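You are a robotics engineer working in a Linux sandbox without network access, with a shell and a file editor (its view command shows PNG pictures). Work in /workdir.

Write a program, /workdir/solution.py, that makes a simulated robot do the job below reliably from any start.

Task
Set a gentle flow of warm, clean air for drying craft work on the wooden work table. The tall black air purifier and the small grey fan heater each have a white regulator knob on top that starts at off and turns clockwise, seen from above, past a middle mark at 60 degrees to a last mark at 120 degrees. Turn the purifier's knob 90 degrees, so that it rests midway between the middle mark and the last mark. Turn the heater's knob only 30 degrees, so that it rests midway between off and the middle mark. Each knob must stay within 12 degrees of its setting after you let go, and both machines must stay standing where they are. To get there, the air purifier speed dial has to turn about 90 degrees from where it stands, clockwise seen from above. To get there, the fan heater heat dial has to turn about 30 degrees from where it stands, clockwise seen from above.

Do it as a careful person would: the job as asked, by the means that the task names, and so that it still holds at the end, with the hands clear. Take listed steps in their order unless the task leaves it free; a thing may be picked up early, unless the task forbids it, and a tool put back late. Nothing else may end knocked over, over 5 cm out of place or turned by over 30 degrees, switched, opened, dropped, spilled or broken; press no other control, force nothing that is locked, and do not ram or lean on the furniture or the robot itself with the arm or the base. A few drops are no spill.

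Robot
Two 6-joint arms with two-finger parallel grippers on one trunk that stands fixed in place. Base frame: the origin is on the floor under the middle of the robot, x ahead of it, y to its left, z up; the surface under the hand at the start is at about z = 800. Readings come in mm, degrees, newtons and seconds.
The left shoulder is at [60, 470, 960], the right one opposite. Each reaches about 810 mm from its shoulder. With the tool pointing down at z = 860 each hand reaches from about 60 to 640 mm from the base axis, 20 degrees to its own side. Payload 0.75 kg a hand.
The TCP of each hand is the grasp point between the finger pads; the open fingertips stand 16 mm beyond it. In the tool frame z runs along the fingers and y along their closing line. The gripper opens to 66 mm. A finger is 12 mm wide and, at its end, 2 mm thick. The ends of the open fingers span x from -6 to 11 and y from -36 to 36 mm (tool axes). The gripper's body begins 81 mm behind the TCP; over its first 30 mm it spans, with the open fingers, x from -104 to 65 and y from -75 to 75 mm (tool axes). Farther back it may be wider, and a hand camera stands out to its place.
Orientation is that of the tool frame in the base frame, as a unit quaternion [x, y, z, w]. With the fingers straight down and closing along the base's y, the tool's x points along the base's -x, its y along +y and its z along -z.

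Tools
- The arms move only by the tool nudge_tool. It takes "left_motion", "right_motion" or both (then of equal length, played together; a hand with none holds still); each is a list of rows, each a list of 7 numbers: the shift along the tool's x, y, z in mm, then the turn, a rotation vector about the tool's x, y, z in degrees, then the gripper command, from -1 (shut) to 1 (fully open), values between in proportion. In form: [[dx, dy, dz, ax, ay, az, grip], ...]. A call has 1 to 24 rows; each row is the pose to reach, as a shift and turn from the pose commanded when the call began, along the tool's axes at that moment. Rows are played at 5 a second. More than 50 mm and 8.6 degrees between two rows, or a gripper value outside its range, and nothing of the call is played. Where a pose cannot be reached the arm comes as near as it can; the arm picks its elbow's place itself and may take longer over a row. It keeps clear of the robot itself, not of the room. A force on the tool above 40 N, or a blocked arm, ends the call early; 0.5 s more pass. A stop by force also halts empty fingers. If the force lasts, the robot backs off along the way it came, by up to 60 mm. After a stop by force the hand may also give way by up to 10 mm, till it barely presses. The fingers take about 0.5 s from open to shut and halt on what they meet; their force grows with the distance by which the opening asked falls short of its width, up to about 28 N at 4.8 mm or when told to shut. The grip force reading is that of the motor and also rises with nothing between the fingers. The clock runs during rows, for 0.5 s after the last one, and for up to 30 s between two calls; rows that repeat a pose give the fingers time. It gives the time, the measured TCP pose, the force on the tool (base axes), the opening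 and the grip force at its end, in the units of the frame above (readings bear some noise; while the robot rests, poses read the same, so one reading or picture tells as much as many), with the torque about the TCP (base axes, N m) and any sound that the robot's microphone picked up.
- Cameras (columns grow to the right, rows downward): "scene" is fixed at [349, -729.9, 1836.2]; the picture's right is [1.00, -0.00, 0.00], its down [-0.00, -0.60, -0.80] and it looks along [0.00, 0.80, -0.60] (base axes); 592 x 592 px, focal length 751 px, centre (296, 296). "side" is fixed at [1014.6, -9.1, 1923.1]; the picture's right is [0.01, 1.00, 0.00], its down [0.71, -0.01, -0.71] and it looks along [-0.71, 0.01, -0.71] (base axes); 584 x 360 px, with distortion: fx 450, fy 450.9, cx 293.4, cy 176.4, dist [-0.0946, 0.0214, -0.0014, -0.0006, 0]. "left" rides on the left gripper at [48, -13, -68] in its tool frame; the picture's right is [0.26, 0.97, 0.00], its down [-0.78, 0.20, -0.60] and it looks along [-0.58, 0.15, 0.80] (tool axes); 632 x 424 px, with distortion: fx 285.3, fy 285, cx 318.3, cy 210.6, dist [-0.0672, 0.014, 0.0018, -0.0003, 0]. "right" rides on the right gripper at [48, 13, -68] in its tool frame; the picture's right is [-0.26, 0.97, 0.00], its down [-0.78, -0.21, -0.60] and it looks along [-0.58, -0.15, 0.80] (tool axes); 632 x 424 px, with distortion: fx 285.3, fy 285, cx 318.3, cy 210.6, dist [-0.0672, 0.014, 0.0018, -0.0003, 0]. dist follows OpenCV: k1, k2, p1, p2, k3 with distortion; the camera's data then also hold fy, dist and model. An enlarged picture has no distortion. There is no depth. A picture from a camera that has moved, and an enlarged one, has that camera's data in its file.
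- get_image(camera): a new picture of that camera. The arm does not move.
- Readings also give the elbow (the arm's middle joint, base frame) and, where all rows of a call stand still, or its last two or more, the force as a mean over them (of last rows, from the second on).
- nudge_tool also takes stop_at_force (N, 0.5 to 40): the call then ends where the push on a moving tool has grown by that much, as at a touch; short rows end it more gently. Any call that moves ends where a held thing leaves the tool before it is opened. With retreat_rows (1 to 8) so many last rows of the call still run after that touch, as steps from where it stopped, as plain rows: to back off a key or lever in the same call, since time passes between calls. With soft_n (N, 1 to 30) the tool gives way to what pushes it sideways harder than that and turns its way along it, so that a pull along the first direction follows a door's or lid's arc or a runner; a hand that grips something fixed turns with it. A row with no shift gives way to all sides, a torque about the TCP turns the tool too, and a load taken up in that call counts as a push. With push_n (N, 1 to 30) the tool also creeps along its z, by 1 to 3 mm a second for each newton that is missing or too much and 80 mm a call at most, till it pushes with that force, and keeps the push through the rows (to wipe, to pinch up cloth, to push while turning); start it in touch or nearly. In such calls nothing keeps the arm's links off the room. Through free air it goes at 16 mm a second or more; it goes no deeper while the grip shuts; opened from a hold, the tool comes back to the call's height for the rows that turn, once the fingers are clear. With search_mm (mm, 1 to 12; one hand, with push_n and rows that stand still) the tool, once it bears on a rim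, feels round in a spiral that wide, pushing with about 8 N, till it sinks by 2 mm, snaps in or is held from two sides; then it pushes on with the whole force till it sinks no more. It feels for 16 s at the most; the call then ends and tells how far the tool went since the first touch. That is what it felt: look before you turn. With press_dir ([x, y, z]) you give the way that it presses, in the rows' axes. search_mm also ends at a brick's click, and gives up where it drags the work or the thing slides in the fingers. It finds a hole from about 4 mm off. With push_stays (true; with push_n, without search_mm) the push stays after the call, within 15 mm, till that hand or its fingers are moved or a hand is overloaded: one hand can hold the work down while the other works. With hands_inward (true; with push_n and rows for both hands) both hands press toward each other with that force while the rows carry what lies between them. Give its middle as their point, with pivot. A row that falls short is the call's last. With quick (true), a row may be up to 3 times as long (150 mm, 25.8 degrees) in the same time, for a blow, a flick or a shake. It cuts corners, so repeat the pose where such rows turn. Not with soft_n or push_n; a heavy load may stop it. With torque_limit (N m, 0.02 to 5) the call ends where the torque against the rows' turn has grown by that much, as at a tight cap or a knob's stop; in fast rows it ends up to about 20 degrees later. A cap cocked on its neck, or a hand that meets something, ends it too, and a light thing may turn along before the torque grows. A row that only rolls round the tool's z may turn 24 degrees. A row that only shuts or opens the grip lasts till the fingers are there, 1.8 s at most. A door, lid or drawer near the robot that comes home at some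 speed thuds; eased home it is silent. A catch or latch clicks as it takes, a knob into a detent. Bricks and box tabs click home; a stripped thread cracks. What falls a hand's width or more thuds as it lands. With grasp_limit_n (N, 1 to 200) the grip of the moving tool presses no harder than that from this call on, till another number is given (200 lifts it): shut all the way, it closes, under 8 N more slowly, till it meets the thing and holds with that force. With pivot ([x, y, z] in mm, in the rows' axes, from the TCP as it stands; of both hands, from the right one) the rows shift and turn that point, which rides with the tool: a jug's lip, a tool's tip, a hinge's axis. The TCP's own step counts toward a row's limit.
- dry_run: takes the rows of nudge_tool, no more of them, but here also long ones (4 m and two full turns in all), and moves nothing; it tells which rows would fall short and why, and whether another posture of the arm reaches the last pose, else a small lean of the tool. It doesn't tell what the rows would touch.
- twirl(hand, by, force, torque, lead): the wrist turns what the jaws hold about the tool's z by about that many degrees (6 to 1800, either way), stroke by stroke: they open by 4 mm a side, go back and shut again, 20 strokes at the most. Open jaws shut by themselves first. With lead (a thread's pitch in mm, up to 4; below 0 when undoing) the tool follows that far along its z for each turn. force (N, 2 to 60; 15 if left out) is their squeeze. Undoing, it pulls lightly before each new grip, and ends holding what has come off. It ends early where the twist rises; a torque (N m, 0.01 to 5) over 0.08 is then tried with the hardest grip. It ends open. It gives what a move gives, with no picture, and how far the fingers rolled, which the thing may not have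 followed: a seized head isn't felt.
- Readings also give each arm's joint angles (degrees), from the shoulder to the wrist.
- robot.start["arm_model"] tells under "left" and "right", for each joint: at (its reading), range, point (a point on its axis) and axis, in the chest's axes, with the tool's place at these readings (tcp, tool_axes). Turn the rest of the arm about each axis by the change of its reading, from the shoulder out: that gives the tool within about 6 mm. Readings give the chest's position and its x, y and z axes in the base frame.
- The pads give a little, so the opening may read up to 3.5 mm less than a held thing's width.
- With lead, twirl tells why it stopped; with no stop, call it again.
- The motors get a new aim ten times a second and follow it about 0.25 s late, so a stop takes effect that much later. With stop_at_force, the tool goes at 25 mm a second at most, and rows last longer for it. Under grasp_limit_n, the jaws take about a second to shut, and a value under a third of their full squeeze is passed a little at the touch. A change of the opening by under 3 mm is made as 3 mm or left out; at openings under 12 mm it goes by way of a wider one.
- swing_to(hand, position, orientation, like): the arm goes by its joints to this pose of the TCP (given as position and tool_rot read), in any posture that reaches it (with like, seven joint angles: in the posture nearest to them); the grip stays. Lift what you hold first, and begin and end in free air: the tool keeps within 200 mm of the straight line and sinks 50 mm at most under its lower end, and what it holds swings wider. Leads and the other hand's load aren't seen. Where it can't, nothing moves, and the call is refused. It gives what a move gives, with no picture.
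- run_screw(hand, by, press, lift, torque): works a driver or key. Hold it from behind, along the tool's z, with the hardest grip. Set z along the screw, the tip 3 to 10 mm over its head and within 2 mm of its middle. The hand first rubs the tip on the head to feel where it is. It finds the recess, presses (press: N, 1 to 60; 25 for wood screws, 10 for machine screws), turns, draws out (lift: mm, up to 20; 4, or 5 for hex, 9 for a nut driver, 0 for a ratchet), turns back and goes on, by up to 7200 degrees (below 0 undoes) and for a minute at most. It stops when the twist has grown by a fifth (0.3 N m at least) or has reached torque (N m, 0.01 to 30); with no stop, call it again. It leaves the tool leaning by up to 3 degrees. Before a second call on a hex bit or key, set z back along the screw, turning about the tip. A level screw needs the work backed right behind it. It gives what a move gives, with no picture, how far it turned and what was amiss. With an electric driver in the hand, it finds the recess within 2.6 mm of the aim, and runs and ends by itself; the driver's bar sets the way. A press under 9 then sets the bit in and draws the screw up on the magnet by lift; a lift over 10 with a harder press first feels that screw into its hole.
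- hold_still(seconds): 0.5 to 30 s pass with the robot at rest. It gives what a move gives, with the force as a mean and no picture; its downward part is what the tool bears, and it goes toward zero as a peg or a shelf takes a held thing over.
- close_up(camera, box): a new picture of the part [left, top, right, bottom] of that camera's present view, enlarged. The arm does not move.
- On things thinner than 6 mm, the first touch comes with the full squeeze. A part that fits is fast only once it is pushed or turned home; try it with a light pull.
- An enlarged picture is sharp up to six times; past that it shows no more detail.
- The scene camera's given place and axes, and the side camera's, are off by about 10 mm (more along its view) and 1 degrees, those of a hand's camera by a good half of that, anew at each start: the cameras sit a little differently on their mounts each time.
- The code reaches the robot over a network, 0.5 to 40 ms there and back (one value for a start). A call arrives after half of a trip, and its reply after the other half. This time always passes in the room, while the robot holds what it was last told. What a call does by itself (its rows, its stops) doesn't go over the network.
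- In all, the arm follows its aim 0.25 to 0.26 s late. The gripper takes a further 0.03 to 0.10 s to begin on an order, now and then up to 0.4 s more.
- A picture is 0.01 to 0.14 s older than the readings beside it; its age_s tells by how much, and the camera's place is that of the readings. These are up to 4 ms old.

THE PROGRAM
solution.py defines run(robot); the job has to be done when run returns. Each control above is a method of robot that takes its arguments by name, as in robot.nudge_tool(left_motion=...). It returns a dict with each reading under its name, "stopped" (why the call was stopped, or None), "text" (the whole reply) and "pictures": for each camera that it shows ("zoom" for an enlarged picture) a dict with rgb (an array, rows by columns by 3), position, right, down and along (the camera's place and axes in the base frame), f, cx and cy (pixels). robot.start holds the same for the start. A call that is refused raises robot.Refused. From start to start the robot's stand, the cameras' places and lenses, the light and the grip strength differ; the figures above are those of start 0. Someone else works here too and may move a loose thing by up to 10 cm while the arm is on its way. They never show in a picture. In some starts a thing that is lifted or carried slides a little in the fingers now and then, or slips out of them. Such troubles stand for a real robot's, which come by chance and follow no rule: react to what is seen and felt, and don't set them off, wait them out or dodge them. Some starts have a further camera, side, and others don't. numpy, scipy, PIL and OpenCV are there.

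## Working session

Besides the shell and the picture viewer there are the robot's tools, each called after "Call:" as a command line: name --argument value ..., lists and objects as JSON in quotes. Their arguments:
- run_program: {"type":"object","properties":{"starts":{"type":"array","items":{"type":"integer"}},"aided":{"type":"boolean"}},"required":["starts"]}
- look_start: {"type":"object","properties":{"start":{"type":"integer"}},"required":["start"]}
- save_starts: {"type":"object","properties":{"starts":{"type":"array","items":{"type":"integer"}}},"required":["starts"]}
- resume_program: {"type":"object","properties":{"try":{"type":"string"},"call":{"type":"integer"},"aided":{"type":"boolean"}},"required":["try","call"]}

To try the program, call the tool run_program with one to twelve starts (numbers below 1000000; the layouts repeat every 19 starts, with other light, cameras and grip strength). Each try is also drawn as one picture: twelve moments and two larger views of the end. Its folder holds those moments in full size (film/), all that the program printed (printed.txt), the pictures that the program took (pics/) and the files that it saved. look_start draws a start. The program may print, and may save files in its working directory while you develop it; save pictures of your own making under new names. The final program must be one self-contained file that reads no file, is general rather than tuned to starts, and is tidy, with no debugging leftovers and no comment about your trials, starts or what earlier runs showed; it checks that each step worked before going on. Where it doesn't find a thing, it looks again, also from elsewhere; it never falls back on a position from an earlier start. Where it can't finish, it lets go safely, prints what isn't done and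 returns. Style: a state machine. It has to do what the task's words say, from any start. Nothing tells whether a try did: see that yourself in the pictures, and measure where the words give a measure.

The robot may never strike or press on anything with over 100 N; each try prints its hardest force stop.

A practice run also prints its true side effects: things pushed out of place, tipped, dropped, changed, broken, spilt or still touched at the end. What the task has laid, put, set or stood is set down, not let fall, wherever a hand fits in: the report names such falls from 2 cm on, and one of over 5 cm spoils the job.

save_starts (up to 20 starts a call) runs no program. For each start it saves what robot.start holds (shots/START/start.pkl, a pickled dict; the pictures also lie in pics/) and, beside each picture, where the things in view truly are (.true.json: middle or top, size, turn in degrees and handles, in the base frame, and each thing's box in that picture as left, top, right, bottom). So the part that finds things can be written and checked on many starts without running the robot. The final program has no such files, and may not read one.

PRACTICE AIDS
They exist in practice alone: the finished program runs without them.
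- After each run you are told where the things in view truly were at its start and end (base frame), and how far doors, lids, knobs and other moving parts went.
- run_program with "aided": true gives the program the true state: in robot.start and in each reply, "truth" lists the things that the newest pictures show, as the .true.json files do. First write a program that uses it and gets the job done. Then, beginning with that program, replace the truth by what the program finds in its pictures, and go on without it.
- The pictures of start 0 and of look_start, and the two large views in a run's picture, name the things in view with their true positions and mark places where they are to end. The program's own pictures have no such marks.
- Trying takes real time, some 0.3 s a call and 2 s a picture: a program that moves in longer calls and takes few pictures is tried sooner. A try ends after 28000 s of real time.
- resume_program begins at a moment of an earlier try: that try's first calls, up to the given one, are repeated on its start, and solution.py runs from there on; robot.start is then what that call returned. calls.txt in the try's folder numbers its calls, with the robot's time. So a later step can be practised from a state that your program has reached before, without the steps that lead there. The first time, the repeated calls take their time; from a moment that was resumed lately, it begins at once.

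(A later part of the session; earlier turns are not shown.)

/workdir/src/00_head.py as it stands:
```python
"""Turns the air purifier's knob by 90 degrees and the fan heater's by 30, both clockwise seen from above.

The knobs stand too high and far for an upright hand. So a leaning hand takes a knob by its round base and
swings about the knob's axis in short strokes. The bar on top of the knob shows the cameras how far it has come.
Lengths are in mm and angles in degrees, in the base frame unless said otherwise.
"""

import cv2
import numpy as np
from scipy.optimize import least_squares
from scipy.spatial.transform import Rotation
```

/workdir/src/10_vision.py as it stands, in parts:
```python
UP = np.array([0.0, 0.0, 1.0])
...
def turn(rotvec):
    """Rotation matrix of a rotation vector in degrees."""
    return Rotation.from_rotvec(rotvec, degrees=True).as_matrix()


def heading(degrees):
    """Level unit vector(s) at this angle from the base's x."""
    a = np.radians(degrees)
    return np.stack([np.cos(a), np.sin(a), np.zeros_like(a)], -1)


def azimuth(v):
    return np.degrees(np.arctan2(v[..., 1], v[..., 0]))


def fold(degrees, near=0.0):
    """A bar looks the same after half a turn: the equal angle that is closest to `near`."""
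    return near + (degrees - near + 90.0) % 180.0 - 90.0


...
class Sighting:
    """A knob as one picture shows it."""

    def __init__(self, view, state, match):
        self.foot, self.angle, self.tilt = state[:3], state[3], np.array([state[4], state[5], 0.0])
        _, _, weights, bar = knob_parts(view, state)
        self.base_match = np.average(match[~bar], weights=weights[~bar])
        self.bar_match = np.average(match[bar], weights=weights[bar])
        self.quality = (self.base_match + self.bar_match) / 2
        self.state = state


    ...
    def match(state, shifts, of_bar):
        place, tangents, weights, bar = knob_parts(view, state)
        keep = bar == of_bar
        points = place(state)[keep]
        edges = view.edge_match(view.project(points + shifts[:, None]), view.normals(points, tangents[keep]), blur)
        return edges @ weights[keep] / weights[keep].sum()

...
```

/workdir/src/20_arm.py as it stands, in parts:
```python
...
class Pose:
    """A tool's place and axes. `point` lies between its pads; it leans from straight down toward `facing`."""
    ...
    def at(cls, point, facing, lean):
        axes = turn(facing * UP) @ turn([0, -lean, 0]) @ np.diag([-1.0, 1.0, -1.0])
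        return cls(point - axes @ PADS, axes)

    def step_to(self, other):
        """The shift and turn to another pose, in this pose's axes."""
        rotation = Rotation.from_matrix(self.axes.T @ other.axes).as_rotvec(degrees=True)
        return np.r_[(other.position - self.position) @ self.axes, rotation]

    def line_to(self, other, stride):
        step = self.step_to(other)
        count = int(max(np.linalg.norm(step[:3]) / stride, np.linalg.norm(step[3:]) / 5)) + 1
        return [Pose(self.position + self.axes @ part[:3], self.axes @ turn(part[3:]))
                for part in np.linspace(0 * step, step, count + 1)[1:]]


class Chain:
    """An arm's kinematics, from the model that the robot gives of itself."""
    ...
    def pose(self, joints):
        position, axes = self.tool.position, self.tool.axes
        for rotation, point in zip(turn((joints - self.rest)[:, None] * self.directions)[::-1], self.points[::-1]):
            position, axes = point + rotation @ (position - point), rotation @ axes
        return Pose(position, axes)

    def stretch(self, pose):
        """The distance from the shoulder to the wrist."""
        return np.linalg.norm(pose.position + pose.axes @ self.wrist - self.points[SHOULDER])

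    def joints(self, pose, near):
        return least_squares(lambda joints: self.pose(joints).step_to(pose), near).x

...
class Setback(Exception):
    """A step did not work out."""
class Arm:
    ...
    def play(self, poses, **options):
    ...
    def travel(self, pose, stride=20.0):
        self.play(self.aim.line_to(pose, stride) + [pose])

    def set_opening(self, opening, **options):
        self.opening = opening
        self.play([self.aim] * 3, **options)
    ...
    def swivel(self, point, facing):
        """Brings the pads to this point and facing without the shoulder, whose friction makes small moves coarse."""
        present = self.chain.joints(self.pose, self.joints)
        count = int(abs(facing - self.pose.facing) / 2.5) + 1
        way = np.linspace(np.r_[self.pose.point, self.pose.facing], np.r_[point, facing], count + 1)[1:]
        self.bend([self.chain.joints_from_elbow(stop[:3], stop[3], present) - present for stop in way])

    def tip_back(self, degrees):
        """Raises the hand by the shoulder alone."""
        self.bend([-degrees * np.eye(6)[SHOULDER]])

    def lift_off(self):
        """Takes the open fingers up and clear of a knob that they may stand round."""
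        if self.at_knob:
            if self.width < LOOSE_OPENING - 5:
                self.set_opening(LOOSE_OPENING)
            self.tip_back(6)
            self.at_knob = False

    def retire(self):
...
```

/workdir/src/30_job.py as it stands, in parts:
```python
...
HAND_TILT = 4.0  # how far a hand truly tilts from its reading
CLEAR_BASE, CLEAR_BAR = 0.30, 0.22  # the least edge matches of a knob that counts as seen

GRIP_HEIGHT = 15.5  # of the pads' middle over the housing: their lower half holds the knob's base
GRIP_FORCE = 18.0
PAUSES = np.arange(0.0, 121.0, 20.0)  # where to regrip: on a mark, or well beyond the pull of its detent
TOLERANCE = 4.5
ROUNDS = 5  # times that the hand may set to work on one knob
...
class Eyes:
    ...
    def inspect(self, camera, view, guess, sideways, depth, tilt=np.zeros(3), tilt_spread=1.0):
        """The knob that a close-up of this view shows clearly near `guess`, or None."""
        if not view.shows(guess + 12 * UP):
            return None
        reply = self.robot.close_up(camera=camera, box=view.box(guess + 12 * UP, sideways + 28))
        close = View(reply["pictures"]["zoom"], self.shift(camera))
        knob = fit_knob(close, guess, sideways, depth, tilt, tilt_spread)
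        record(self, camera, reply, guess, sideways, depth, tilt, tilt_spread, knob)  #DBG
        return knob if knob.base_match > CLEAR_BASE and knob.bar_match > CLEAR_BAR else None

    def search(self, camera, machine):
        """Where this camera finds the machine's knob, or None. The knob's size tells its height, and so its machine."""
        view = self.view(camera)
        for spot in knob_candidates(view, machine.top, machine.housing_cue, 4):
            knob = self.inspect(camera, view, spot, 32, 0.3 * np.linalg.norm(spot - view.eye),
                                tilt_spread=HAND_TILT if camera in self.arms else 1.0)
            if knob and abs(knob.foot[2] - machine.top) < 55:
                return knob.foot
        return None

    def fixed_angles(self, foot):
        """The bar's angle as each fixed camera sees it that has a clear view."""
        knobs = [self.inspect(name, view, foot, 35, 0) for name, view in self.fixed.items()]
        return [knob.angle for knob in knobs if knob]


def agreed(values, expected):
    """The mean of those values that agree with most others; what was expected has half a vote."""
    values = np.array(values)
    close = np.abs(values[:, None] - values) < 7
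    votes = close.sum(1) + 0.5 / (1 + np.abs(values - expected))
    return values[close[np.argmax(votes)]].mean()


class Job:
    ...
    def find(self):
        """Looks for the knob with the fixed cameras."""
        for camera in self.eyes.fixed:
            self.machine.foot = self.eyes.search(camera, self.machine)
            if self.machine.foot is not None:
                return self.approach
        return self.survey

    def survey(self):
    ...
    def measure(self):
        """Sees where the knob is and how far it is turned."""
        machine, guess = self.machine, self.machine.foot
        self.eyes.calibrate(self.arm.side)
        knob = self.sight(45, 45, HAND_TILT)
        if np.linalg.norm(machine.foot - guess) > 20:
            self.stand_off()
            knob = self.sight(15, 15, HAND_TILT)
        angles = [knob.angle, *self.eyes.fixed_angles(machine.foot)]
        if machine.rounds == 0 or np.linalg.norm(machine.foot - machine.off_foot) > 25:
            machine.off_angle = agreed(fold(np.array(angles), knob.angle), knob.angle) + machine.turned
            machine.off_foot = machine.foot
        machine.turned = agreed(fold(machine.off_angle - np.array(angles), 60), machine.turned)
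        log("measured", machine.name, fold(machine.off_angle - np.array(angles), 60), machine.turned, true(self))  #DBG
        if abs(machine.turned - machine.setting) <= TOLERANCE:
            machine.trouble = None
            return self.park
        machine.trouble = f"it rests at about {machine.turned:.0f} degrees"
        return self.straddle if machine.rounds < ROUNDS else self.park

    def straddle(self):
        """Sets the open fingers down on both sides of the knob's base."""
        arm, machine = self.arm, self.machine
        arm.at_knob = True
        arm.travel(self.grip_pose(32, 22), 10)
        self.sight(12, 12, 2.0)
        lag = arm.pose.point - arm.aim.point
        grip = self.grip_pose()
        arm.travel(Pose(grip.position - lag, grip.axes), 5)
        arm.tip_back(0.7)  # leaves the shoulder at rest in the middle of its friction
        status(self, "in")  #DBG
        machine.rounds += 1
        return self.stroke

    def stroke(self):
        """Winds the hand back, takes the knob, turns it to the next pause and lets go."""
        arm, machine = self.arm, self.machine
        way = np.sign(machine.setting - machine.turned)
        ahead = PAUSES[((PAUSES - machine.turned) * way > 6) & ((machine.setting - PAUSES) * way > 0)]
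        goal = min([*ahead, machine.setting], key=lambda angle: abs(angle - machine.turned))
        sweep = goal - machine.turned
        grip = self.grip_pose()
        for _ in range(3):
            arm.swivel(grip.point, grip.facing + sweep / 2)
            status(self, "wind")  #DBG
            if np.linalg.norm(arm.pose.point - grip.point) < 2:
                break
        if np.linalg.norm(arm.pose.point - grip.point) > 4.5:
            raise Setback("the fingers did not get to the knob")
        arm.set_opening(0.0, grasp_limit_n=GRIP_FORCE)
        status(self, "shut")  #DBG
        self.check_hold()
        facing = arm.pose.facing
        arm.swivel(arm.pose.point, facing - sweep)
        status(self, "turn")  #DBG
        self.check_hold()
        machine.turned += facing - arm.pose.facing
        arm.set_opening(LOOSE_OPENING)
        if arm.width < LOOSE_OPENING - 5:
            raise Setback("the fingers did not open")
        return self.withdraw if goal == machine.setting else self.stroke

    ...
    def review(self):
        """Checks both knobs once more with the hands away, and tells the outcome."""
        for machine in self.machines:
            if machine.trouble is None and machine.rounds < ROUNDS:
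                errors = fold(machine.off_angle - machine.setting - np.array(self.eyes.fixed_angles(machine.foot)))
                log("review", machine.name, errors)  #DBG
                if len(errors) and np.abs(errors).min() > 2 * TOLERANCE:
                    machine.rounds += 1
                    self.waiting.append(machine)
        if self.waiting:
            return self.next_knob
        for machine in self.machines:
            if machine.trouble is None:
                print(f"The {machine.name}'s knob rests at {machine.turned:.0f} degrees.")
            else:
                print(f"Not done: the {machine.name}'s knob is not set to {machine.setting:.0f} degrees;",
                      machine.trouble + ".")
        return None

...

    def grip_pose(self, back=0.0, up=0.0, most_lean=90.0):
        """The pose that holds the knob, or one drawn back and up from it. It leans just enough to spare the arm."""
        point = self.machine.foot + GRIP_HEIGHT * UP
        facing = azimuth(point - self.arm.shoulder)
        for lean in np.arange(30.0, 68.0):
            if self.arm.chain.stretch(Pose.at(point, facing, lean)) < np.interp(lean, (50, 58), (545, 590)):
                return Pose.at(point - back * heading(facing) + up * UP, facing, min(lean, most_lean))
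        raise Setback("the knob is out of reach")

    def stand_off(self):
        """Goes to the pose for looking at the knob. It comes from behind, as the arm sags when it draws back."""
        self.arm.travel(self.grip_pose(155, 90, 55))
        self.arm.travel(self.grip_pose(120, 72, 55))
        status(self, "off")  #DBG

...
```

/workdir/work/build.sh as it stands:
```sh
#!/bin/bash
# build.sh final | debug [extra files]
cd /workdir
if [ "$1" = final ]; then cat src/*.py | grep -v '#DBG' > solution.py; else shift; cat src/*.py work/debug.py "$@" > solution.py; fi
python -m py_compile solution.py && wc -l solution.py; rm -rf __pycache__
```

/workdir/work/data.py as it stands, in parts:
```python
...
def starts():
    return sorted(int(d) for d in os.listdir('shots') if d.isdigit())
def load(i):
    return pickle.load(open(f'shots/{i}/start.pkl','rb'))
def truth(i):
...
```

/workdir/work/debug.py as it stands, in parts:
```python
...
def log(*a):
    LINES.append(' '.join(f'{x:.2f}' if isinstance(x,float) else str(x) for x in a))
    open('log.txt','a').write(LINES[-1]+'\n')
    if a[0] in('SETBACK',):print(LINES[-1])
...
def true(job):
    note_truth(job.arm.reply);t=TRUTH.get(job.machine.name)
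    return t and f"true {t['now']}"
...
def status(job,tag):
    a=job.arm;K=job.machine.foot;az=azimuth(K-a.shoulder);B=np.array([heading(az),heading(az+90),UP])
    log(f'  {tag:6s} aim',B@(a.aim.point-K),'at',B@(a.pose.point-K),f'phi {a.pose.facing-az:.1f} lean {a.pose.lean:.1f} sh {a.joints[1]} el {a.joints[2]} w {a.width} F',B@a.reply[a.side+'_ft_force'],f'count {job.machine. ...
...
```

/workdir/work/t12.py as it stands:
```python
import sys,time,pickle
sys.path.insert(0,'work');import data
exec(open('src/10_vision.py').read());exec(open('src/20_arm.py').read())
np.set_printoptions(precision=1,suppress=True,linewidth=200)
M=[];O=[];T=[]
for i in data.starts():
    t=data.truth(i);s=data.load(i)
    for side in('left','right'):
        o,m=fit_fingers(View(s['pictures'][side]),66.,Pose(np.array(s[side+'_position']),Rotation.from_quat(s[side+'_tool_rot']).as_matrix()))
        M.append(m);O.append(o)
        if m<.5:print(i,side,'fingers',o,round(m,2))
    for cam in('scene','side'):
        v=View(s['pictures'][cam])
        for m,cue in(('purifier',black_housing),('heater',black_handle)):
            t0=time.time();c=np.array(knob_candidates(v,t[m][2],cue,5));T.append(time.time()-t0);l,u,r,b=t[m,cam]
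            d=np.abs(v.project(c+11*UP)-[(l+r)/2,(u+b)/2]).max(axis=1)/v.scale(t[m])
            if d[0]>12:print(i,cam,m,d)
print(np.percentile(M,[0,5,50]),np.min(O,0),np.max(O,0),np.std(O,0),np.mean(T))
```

View /workdir/runs/012_start26/film.png

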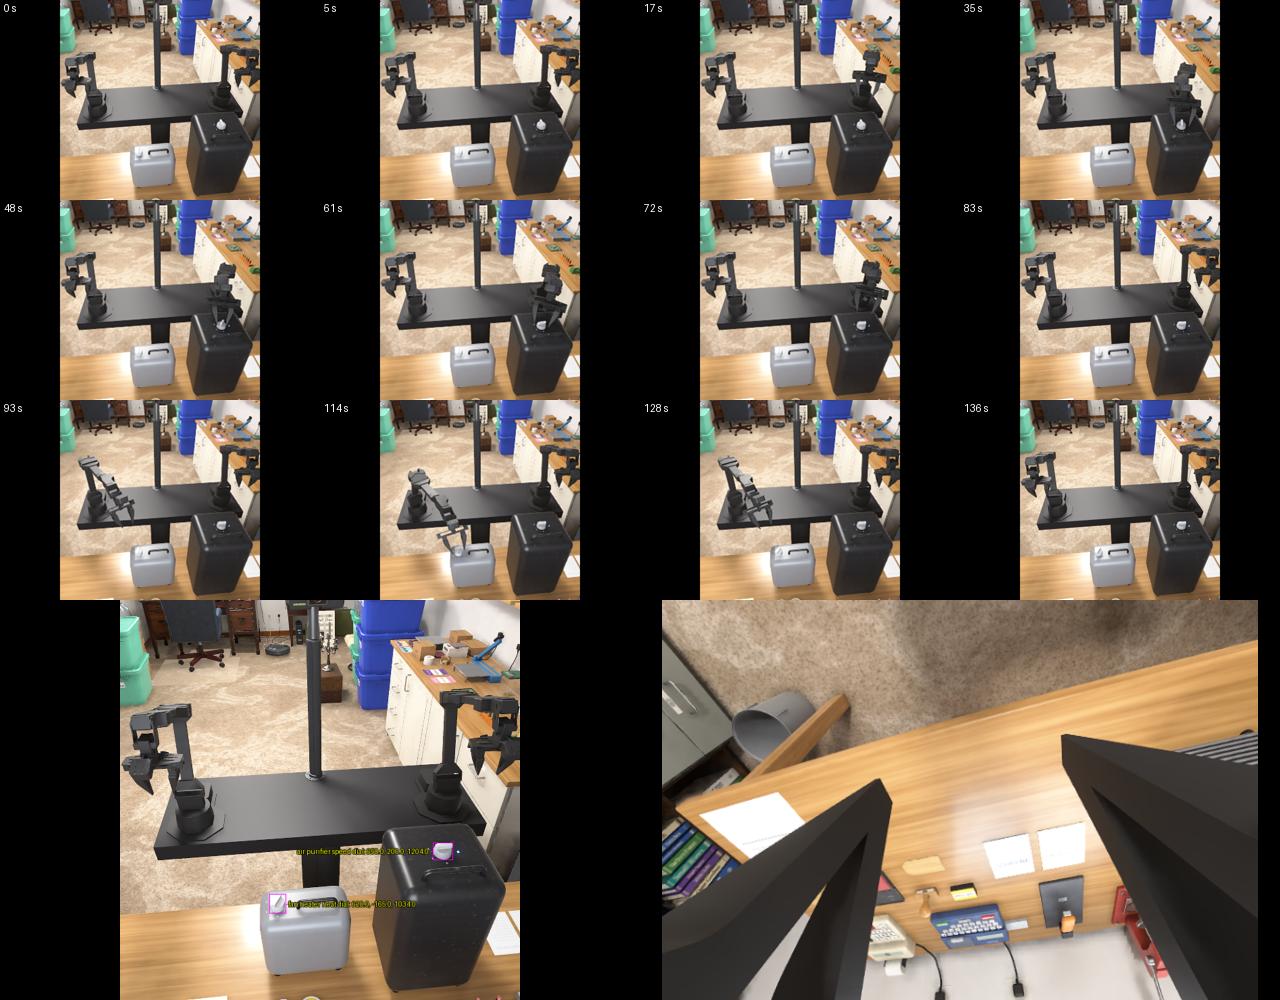

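```bash
cd /workdir && cat > work/t14.py <<'E'
import sys
sys.path.insert(0,'work');import data
exec(open('src/10_vision.py').read());exec(open('src/20_arm.py').read())
np.set_printoptions(precision=1,suppress=True,linewidth=200)
s=data.load(1);c=Chain(s,'left');print(c.points, np.linalg.norm(c.points[2]-c.points[1])+np.linalg.norm(c.points[4]-c.points[2]), c.wrist)
print(s['arm_model']['left']['range'])
for foot in([650,200,1193],[658,196,1198],[665,190,1205],[680,185,1215]):
    p=np.array(foot)+15.5*UP;f=azimuth(p-c.points[1]);print(foot)
    for lean in(58,60,62,64,66,68,72):
        q=Pose.at(p,f,lean);j=c.joints(q,np.array([f,30,36,0,50,0.]))
        # force reading from unit joint frictions
        J=np.stack([c.pose(j).step_to(c.pose(j+d*.01))/.01 for d in np.eye(6)],1);J[3:]=np.radians(J[3:]);J=J*180/np.pi;J[:3]/=1000
        W=np.linalg.inv(J.T)
        print('  ',lean,round(c.stretch(q)),j,np.linalg.norm(W[:3],axis=0))
ts=[data.truth(i) for i in data.starts()]
print({tuple(t['purifier']) for t in ts},{tuple(t['heater']) for t in ts})
E
python work/t14.py
```

```text
Traceback (most recent call last):
  File "/workdir/work/t14.py", line 3, in <module>
    exec(open('src/10_vision.py').read());exec(open('src/20_arm.py').read())
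    ~~~~^^^^^^^^^^^^^^^^^^^^^^^^^^^^^^^^^
  File "<string>", line 1, in <module>
NameError: name 'np' is not defined
```

```bash
cd /workdir && sed -i "s#^exec(open('src/10_vision.py')#exec(open('src/00_head.py').read());exec(open('src/10_vision.py')#" work/t14.py work/t12.py && head -c 600 src/10_vision.py && python work/t14.py
```

```text
UP = np.array([0.0, 0.0, 1.0])

# The knob (mm): a slightly tapered round base that carries a straight bar.
FOOT_RADIUS, RIM_RADIUS, BASE_HEIGHT = 19.1, 17.8, 15.1
BAR_HALF_LENGTH, BAR_HALF_WIDTH, KNOB_HEIGHT = 18.2, 4.15, 25.9
FILLET = 1.5

# A finger's end (tool axes, mm): its middle, its half width, and the runs of its two outline edges.
TIP = np.array([2.5, 0.0, 16.0])
TIP_HALF_WIDTH = 5.15
OUTER_EDGE, INNER_EDGE = np.array([0.25, 0.36, -1.0]), np.array([-0.29, 0.07, -1.0])


def unit(v):
    return v / np.linalg.norm(v, axis=-1, keepdims=True)


def turn(rotvec):
    """Rotation matrix of[[  60.1  469.9  912.2]
 [  60.1  469.9  960.2]
 [  17.2  469.9 1263. ]
 [ 206.9  470.  1326.5]
 [ 301.7  470.1 1358.3]
 [ 301.1  470.2 1253.5]] 605.8611849107069 [  -0.1   -0.  -199.8]
[[-175.0, 175.0], [-104.0, 70.0], [0.0, 0.0], [2.0, 178.0], [-175.0, 175.0], [-105.0, 126.0], [-175.0, 175.0]]
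[650, 200, 1193]
   58 595 [24.6 30.7 32.9  0.  58.5 -0.1] [ 2.1  8.9 17.6  2.1  9.   2.2]
   60 588 [24.6 28.  38.9  0.  53.2 -0.1] [ 2.1  7.  13.8  2.3  7.2  2.4]
   62 582 [24.6 25.8 43.8  0.  48.4 -0.1] [ 2.1  6.1 11.8  2.5  6.2  2.7]
   64 575 [24.6 24.1 47.9  0.  44.  -0.1] [ 2.2  5.5 10.5  2.8  5.6  3. ]
   66 569 [24.6 22.6 51.6  0.  39.8 -0.1] [2.2 5.  9.6 3.1 5.1 3.3]
   68 562 [24.6 21.3 55.   0.  35.8 -0.1] [2.2 4.7 8.9 3.5 4.8 3.6]
   72 550 [24.6 19.3 60.7  0.  28.  -0.1] [2.2 4.3 7.9 4.5 4.4 4.7]
[658, 196, 1198]
   58 605 [24.6 39.  16.4  0.  66.7 -0.1] [ 2.1 36.4 73.5  1.9 37.1  1.9]
   60 598 [24.6 32.9 29.2  0.  58.  -0.1] [ 2.1 10.6 21.2  2.1 10.8  2.2]
   62 592 [24.6 29.8 36.   0.  52.2 -0.1] [ 2.1  7.8 15.4  2.4  8.   2.4]
   64 585 [24.6 27.5 41.2  0.  47.3 -0.1] [ 2.1  6.5 12.8  2.6  6.7  2.7]
   66 579 [24.6 25.7 45.6  0.  42.7 -0.1] [ 2.1  5.8 11.2  2.9  5.9  3. ]
   68 572 [24.6 24.2 49.4  0.  38.4 -0.1] [ 2.1  5.3 10.1  3.2  5.4  3.3]
   72 560 [24.6 21.8 55.9  0.  30.3 -0.1] [2.2 4.7 8.7 4.1 4.7 4.2]
[665, 190, 1205]
   58 617 [24.8 41.9 11.2  0.  65.9 -0.1] [      2.1 1015059.1 2049694.8       2.  1034635.7      84.9]
   60 610 [24.8 41.9 11.2  0.  65.8 -0.1] [       2.1 33413352.7 67471124.1       10.5 34057771.3     2765.7]
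   62 603 [24.8 36.6 22.3  0.  59.2 -0.1] [ 2.1 17.1 34.4  2.1 17.4  2.1]
   64 596 [24.8 32.4 31.4  0.  52.3 -0.1] [ 2.1  9.5 18.8  2.4  9.7  2.4]
   66 590 [24.8 29.7 37.5  0.  46.9 -0.1] [ 2.1  7.4 14.5  2.6  7.5  2.6]
   68 584 [24.8 27.7 42.3  0.  42.1 -0.1] [ 2.1  6.3 12.3  2.9  6.5  3. ]
   72 572 [24.8 24.7 49.9  0.  33.4 -0.1] [ 2.1  5.2 10.   3.7  5.3  3.7]
[680, 185, 1215]
   58 635 [24.7 42.8 11.2  0.  59.5 -0.1] [       2.   6511845.3 13149279.8       99.8  6637434.5      629.1]
   60 628 [24.7 42.9 11.2  0.  59.4 -0.1] [     2.  317896.8 641924.7      5.5 324027.9     30.9]
   62 622 [24.7 42.9 11.2  0.  59.3 -0.1] [       2.  13122380.2 26497842.1      183.2 13375461.9     1223.7]
   64 615 [24.7 42.9 11.2  0.  59.2 -0.1] [      2.   697434.  1408318.9      10.   710884.9      64.9]
   66 609 [24.7 42.9 11.2  0.  59.  -0.1] [      2.  4895335.7 9885084.2      68.1 4989748.5     452.5]
   68 602 [24.7 37.  23.5  0.  51.5 -0.1] [ 2.  15.3 30.8  2.4 15.6  2.3]
   72 590 [24.7 31.  37.3  0.  39.7 -0.1] [ 2.1  7.5 14.7  3.1  7.6  3. ]
{(np.float64(500.0), np.float64(200.0), np.float64(1193.0)), (np.float64(450.0), np.float64(200.0), np.float64(1193.0)), (np.float64(650.0), np.float64(200.0), np.float64(1193.0))} {(np.float64(420.0), np.float64(-165.0), np.float64(1023.0)), (np.float64(470.0), np.float64(-165.0), np.float64(1023.0)), (np.float64(620.0), np.float64(-165.0), np.float64(1023.0))}
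```

```bash
cd /workdir && cp -r src work/src_v1 && python - <<'E'
import re
def sub(path, old, new):
    s=open(path).read()
    assert s.count(old)==1,(path,old,s.count(old))
    open(path,'w').write(s.replace(old,new))
V,A,J='src/10_vision.py','src/20_arm.py','src/30_job.py'
sub(V,'''    """A knob as one picture shows it."""
''','''    """A knob as one picture shows it: `readable` if its bar is clear, `found` if at least its place is."""
''')
sub(V,'''        self.base_match = np.average(match[~bar], weights=weights[~bar])
        self.bar_match = np.average(match[bar], weights=weights[bar])
        self.quality = (self.base_match + self.bar_match) / 2
        self.state = state
''','''        base_match, bar_match = (np.average(match[part], weights=weights[part]) for part in (~bar, bar))
        self.quality = base_match + bar_match
        self.readable = base_match > 0.30 and bar_match > 0.22
        self.found = self.readable or base_match > 0.42
        self.state, self.base_match, self.bar_match = state, base_match, bar_match  #DBG
''')
sub(J,'''CLEAR_BASE, CLEAR_BAR = 0.30, 0.22  # the least edge matches of a knob that counts as seen
''','')
sub(J,'''        return knob if knob.base_match > CLEAR_BASE and knob.bar_match > CLEAR_BAR else None
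''','''        return knob if knob.found else None
''')
sub(J,'machine.housing_cue, 4)','machine.housing_cue, 6)')
sub(J,'''        return [knob.angle for knob in knobs if knob]
''','''        return [knob.angle for knob in knobs if knob and knob.readable]
''')
sub(A,'''        self.play(self.aim.line_to(pose, stride) + [pose])
''','''        self.play(self.aim.line_to(pose, stride) + [pose])
        if np.linalg.norm(self.pose.point - pose.point) > 35:
            raise Setback("the hand did not get where it was sent")
''')
sub(A,'''            self.tip_back(6)
            self.at_knob = False
''','''            height = self.pose.point[2]
            self.tip_back(6)
            if self.pose.point[2] < height + 15:
                raise Setback("the hand did not come clear of the knob")
            self.at_knob = False
''')
sub(J,'''        """Looks for the knob with the fixed cameras."""
        for camera in self.eyes.fixed:
            self.machine.foot = self.eyes.search(camera, self.machine)
            if self.machine.foot is not None:
                return self.approach
        return self.survey
''','''        """Looks for the knob with the fixed cameras. After three setbacks it gives the hands' cameras a turn."""
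        if self.machine.setbacks != 3:
            for camera in self.eyes.fixed:
                self.machine.foot = self.eyes.search(camera, self.machine)
                if self.machine.foot is not None:
                    return self.approach
        return self.survey
''')
sub(J,'''        angles = [knob.angle, *self.eyes.fixed_angles(machine.foot)]
        if machine.rounds == 0 or np.linalg.norm(machine.foot - machine.off_foot) > 25:
            machine.off_angle = agreed(fold(np.array(angles), knob.angle), knob.angle) + machine.turned
            machine.off_foot = machine.foot
        machine.turned = agreed(fold(machine.off_angle - np.array(angles), 60), machine.turned)
        log("measured", machine.name, fold(machine.off_angle - np.array(angles), 60), machine.turned, true(self))  #DBG
''','''        angles = np.array(([knob.angle] if knob.readable else []) + self.eyes.fixed_angles(machine.foot))
        if not len(angles):
            raise Setback("no camera saw the knob's bar clearly")
        if machine.rounds == 0 or np.linalg.norm(machine.foot - machine.off_foot) > 25:
            machine.off_angle = agreed(fold(angles, angles[0]), angles[0]) + machine.turned
            machine.off_foot = machine.foot
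        machine.turned = agreed(fold(machine.off_angle - angles, 60), machine.turned)
        log("measured", machine.name, fold(machine.off_angle - angles, 60), machine.turned, true(self))  #DBG
''')
sub(J,'''        arm.at_knob = True
        arm.travel(self.grip_pose(32, 22), 10)
''','''        if arm.chain.stretch(self.grip_pose()) > 600:
            raise Setback("the knob is out of reach")
        arm.at_knob = True
        arm.travel(self.grip_pose(32, 22), 10)
''')
sub(J,'''        for _ in range(3):
            arm.swivel(grip.point, grip.facing + sweep / 2)
            status(self, "wind")  #DBG
            if np.linalg.norm(arm.pose.point - grip.point) < 2:
                break
        if np.linalg.norm(arm.pose.point - grip.point) > 4.5:
            raise Setback("the fingers did not get to the knob")
''','''        for near_enough in (2.0, 2.0, 2.5, 3.0, 3.5, 4.0):
            arm.swivel(grip.point, grip.facing + sweep / 2)
            status(self, "wind")  #DBG
            if np.linalg.norm(arm.pose.point - grip.point) < near_enough:
                break
        else:
            raise Setback("the fingers did not get to the knob")
''')
sub(J,'''        for machine in self.machines:
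            if machine.trouble is None and machine.rounds < ROUNDS:
                errors = fold(machine.off_angle - machine.setting - np.array(self.eyes.fixed_angles(machine.foot)))
''','''        for machine in self.machines:
            if machine.trouble is None and machine.rounds < ROUNDS:
                self.machine = machine
                errors = fold(machine.off_angle - machine.setting - np.array(self.eyes.fixed_angles(machine.foot)))
''')
sub(J,'''    def grip_pose(self, back=0.0, up=0.0, most_lean=90.0):
        """The pose that holds the knob, or one drawn back and up from it. It leans just enough to spare the arm."""
        point = self.machine.foot + GRIP_HEIGHT * UP
        facing = azimuth(point - self.arm.shoulder)
        for lean in np.arange(30.0, 68.0):
            if self.arm.chain.stretch(Pose.at(point, facing, lean)) < np.interp(lean, (50, 58), (545, 590)):
                return Pose.at(point - back * heading(facing) + up * UP, facing, min(lean, most_lean))
        raise Setback("the knob is out of reach")

    def stand_off(self):
        """Goes to the pose for looking at the knob. It comes from behind, as the arm sags when it draws back."""
        self.arm.travel(self.grip_pose(155, 90, 55))
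        self.arm.travel(self.grip_pose(120, 72, 55))
''','''    def grip_pose(self, back=0.0, up=0.0, most_lean=68, swing=0.0):
        """The pose that holds the knob, or one drawn back and up from it. It leans enough to keep the elbow bent."""
        point = self.machine.foot + GRIP_HEIGHT * UP
        facing = azimuth(point - self.arm.shoulder) + swing
        for lean in range(30, most_lean + 1):
            if self.arm.chain.stretch(Pose.at(point, facing, lean)) < np.interp(lean, LEANS, STRETCHES):
                break
        return Pose.at(point - back * heading(facing) + up * UP, facing, lean)

    def stand_off(self):
        """Goes to a pose for looking at the knob, another after each setback.

        It comes from behind, as the arm sags when it draws back.
        """
        swing = (0, 12, -12)[self.machine.setbacks % 3]
        self.arm.travel(self.grip_pose(155, 90, 55, swing))
        self.arm.travel(self.grip_pose(120, 72, 55, swing))
''')
sub(J,'''PAUSES = ''','''LEANS, STRETCHES = (50, 58, 63, 68), (545, 584, 584, 597)  # how far the arm may stretch at each lean of the hand
PAUSES = ''')
sub(J,'TOLERANCE = 4.5','TOLERANCE = 5.0')
E
cat > work/noside.py <<'E'


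_run = run
def run(robot):
    robot.start["pictures"].pop("side", None)
    _run(robot)
E
work/build.sh debug work/noside.py
```

```text
827 solution.py
```

Call:
run_program --starts '[4,10,13,22,1016,1011,1001,9]' --aided true

```text
start 4: the program ran to its end; ended at 126 s after 86 calls; force stops 0; side effects: none; picture: runs/013_start4/film.png
truly, at the start (base frame, mm): air purifier speed dial middle [650.0, 200.0, 1204.0], turned to 0.0 degrees (shut 0.0, open 120.0); fan heater heat dial middle [620.0, -165.0, 1034.0], turned to 0.0 degrees (shut 0.0, open 120.0)
truly, at the end (base frame, mm): air purifier speed dial middle [650.0, 200.0, 1204.0], turned to 89.7 degrees (shut 0.0, open 120.0); fan heater heat dial middle [620.0, -166.0, 1034.0], turned to 29.7 degrees (shut 0.0, open 120.0)
truly, parts that move: air purifier speed dial turns from 0 (shut) to 120 (open) degrees: 0 at the start, 0 to 89.7 on the way, 89.7 at the end; fan heater heat dial turns from 0 (shut) to 120 (open) degrees: 0 at the start, 0 to 29.7 on the way, 29.7 at the end
The air purifier's knob rests at 86 degrees.
The fan heater's knob rests at 29 degrees.

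start 10: the program ran to its end; ended at 133 s after 90 calls; force stops 0; side effects: none; picture: runs/013_start10/film.png
truly, at the start (base frame, mm): air purifier speed dial middle [650.0, 200.0, 1204.0], turned to 0.0 degrees (shut 0.0, open 120.0); fan heater heat dial middle [620.0, -165.0, 1034.0], turned to 0.0 degrees (shut 0.0, open 120.0)
truly, at the end (base frame, mm): air purifier speed dial middle [650.0, 200.0, 1204.0], turned to 88.6 degrees (shut 0.0, open 120.0); fan heater heat dial middle [620.0, -166.0, 1034.0], turned to 28.1 degrees (shut 0.0, open 120.0)
truly, parts that move: air purifier speed dial turns from 0 (shut) to 120 (open) degrees: 0 at the start, 0 to 88.6 on the way, 88.6 at the end; fan heater heat dial turns from 0 (shut) to 120 (open) degrees: 0 at the start, 0 to 28.1 on the way, 28.1 at the end
The air purifier's knob rests at 86 degrees.
The fan heater's knob rests at 27 degrees.

start 13: the program ran to its end; ended at 128 s after 86 calls; force stops 0; side effects: none; picture: runs/013_start13/film.png
truly, at the start (base frame, mm): air purifier speed dial middle [650.0, 200.0, 1204.0], turned to 0.0 degrees (shut 0.0, open 120.0); fan heater heat dial middle [620.0, -165.0, 1034.0], turned to 0.0 degrees (shut 0.0, open 120.0)
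truly, at the end (base frame, mm): air purifier speed dial middle [650.0, 200.0, 1204.0], turned to 88.1 degrees (shut 0.0, open 120.0); fan heater heat dial middle [620.0, -165.0, 1034.0], turned to 29.6 degrees (shut 0.0, open 120.0)
truly, parts that move: air purifier speed dial turns from 0 (shut) to 120 (open) degrees: 0 at the start, 0 to 88.1 on the way, 88.1 at the end; fan heater heat dial turns from 0 (shut) to 120 (open) degrees: 0 at the start, 0 to 29.6 on the way, 29.6 at the end
The air purifier's knob rests at 88 degrees.
The fan heater's knob rests at 27 degrees.

start 22: the program ran to its end; ended at 121 s after 83 calls; force stops 0; side effects: none; picture: runs/013_start22/film.png
truly, at the start (base frame, mm): air purifier speed dial middle [500.0, 200.0, 1204.0], turned to 0.0 degrees (shut 0.0, open 120.0); fan heater heat dial middle [470.0, -165.0, 1034.0], turned to 0.0 degrees (shut 0.0, open 120.0); air purifier middle [500.0, 200.0, 1011.0], turned -90.0 degrees; laminating pouch middle [456.0, 460.0, 800.0], turned -90.0 degrees; laminating pouch middle [456.0, 565.0, 800.0], turned -90.0 degrees; laminating pouch middle [456.0, 670.0, 800.0], turned -90.0 degrees
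truly, at the end (base frame, mm): air purifier speed dial middle [500.0, 200.0, 1204.0], turned to 89.3 degrees (shut 0.0, open 120.0); fan heater heat dial middle [470.0, -165.0, 1034.0], turned to 28.2 degrees (shut 0.0, open 120.0); air purifier middle [500.0, 200.0, 1011.0], turned -90.0 degrees; laminating pouch middle [456.0, 460.0, 800.0], turned -90.0 degrees; laminating pouch middle [456.0, 565.0, 800.0], turned -90.0 degrees; laminating pouch middle [456.0, 670.0, 800.0], turned -90.0 degrees
truly, parts that move: air purifier speed dial turns from 0 (shut) to 120 (open) degrees: 0 at the start, 0 to 89.3 on the way, 89.3 at the end; fan heater heat dial turns from 0 (shut) to 120 (open) degrees: 0 at the start, 0 to 28.2 on the way, 28.2 at the end
The air purifier's knob rests at 89 degrees.
The fan heater's knob rests at 26 degrees.

start 1016: the program ran to its end; ended at 122 s after 85 calls; force stops 0; side effects: none; picture: runs/013_start1016/film.png
truly, at the start (base frame, mm): air purifier speed dial middle [500.0, 200.0, 1204.0], turned to 0.0 degrees (shut 0.0, open 120.0); fan heater heat dial middle [470.0, -165.0, 1034.0], turned to 0.0 degrees (shut 0.0, open 120.0); air purifier middle [500.0, 200.0, 1011.0], turned -90.0 degrees; laminating pouch middle [456.0, 460.0, 800.0], turned -90.0 degrees; laminating pouch middle [456.0, 565.0, 800.0], turned -90.0 degrees; laminating pouch middle [456.0, 670.0, 800.0], turned -90.0 degrees
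truly, at the end (base frame, mm): air purifier speed dial middle [500.0, 200.0, 1204.0], turned to 91.5 degrees (shut 0.0, open 120.0); fan heater heat dial middle [471.0, -166.0, 1034.0], turned to 31.4 degrees (shut 0.0, open 120.0); air purifier middle [500.0, 200.0, 1011.0], turned -90.0 degrees; laminating pouch middle [456.0, 460.0, 800.0], turned -90.0 degrees; laminating pouch middle [456.0, 565.0, 800.0], turned -90.0 degrees; laminating pouch middle [456.0, 670.0, 800.0], turned -90.0 degrees
truly, parts that move: air purifier speed dial turns from 0 (shut) to 120 (open) degrees: 0 at the start, 0 to 91.5 on the way, 91.5 at the end; fan heater heat dial turns from 0 (shut) to 120 (open) degrees: 0 at the start, 0 to 31.4 on the way, 31.4 at the end
The air purifier's knob rests at 92 degrees.
The fan heater's knob rests at 30 degrees.

start 1011: the program ran to its end; ended at 128 s after 84 calls; force stops 0; side effects: none; picture: runs/013_start1011/film.png
truly, at the start (base frame, mm): air purifier speed dial middle [650.0, 200.0, 1204.0], turned to 0.0 degrees (shut 0.0, open 120.0); fan heater heat dial middle [620.0, -165.0, 1034.0], turned to 0.0 degrees (shut 0.0, open 120.0)
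truly, at the end (base frame, mm): air purifier speed dial middle [650.0, 200.0, 1204.0], turned to 90.4 degrees (shut 0.0, open 120.0); fan heater heat dial middle [621.0, -166.0, 1034.0], turned to 30.0 degrees (shut 0.0, open 120.0)
truly, parts that move: air purifier speed dial turns from 0 (shut) to 120 (open) degrees: 0 at the start, 0 to 90.4 on the way, 90.4 at the end; fan heater heat dial turns from 0 (shut) to 120 (open) degrees: 0 at the start, 0 to 30 on the way, 30 at the end
The air purifier's knob rests at 89 degrees.
The fan heater's knob rests at 30 degrees.

start 1001: the program ran to its end; ended at 154 s after 104 calls; force stops 0; side effects: none; picture: runs/013_start1001/film.png
truly, at the start (base frame, mm): air purifier speed dial middle [650.0, 200.0, 1204.0], turned to 0.0 degrees (shut 0.0, open 120.0); fan heater heat dial middle [620.0, -165.0, 1034.0], turned to 0.0 degrees (shut 0.0, open 120.0)
truly, at the end (base frame, mm): air purifier speed dial middle [650.0, 200.0, 1204.0], turned to 91.8 degrees (shut 0.0, open 120.0); fan heater heat dial middle [620.0, -165.0, 1034.0], turned to 29.3 degrees (shut 0.0, open 120.0)
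truly, parts that move: air purifier speed dial turns from 0 (shut) to 120 (open) degrees: 0 at the start, 0 to 91.8 on the way, 91.8 at the end; fan heater heat dial turns from 0 (shut) to 120 (open) degrees: 0 at the start, 0 to 29.3 on the way, 29.3 at the end
The air purifier's knob rests at 92 degrees.
The fan heater's knob rests at 29 degrees.

start 9: the program ran to its end; ended at 118 s after 78 calls; force stops 0; side effects: none; picture: runs/013_start9/film.png
truly, at the start (base frame, mm): air purifier speed dial middle [500.0, 200.0, 1204.0], turned to 0.0 degrees (shut 0.0, open 120.0); fan heater heat dial middle [470.0, -165.0, 1034.0], turned to 0.0 degrees (shut 0.0, open 120.0); air purifier middle [500.0, 200.0, 1011.0], turned -90.0 degrees; laminating pouch middle [456.0, 460.0, 800.0], turned -90.0 degrees; laminating pouch middle [456.0, 565.0, 800.0], turned -90.0 degrees; laminating pouch middle [456.0, 670.0, 800.0], turned -90.0 degrees
truly, at the end (base frame, mm): air purifier speed dial middle [500.0, 200.0, 1204.0], turned to 91.5 degrees (shut 0.0, open 120.0); fan heater heat dial middle [470.0, -166.0, 1034.0], turned to 30.4 degrees (shut 0.0, open 120.0); air purifier middle [500.0, 200.0, 1011.0], turned -90.0 degrees; laminating pouch middle [456.0, 460.0, 800.0], turned -90.0 degrees; laminating pouch middle [456.0, 565.0, 800.0], turned -90.0 degrees; laminating pouch middle [456.0, 670.0, 800.0], turned -90.0 degrees
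truly, parts that move: air purifier speed dial turns from 0 (shut) to 120 (open) degrees: 0 at the start, 0 to 91.5 on the way, 91.5 at the end; fan heater heat dial turns from 0 (shut) to 120 (open) degrees: 0 at the start, 0 to 30.4 on the way, 30.4 at the end
The air purifier's knob rests at 90 degrees.
The fan heater's knob rests at 29 degrees.
```

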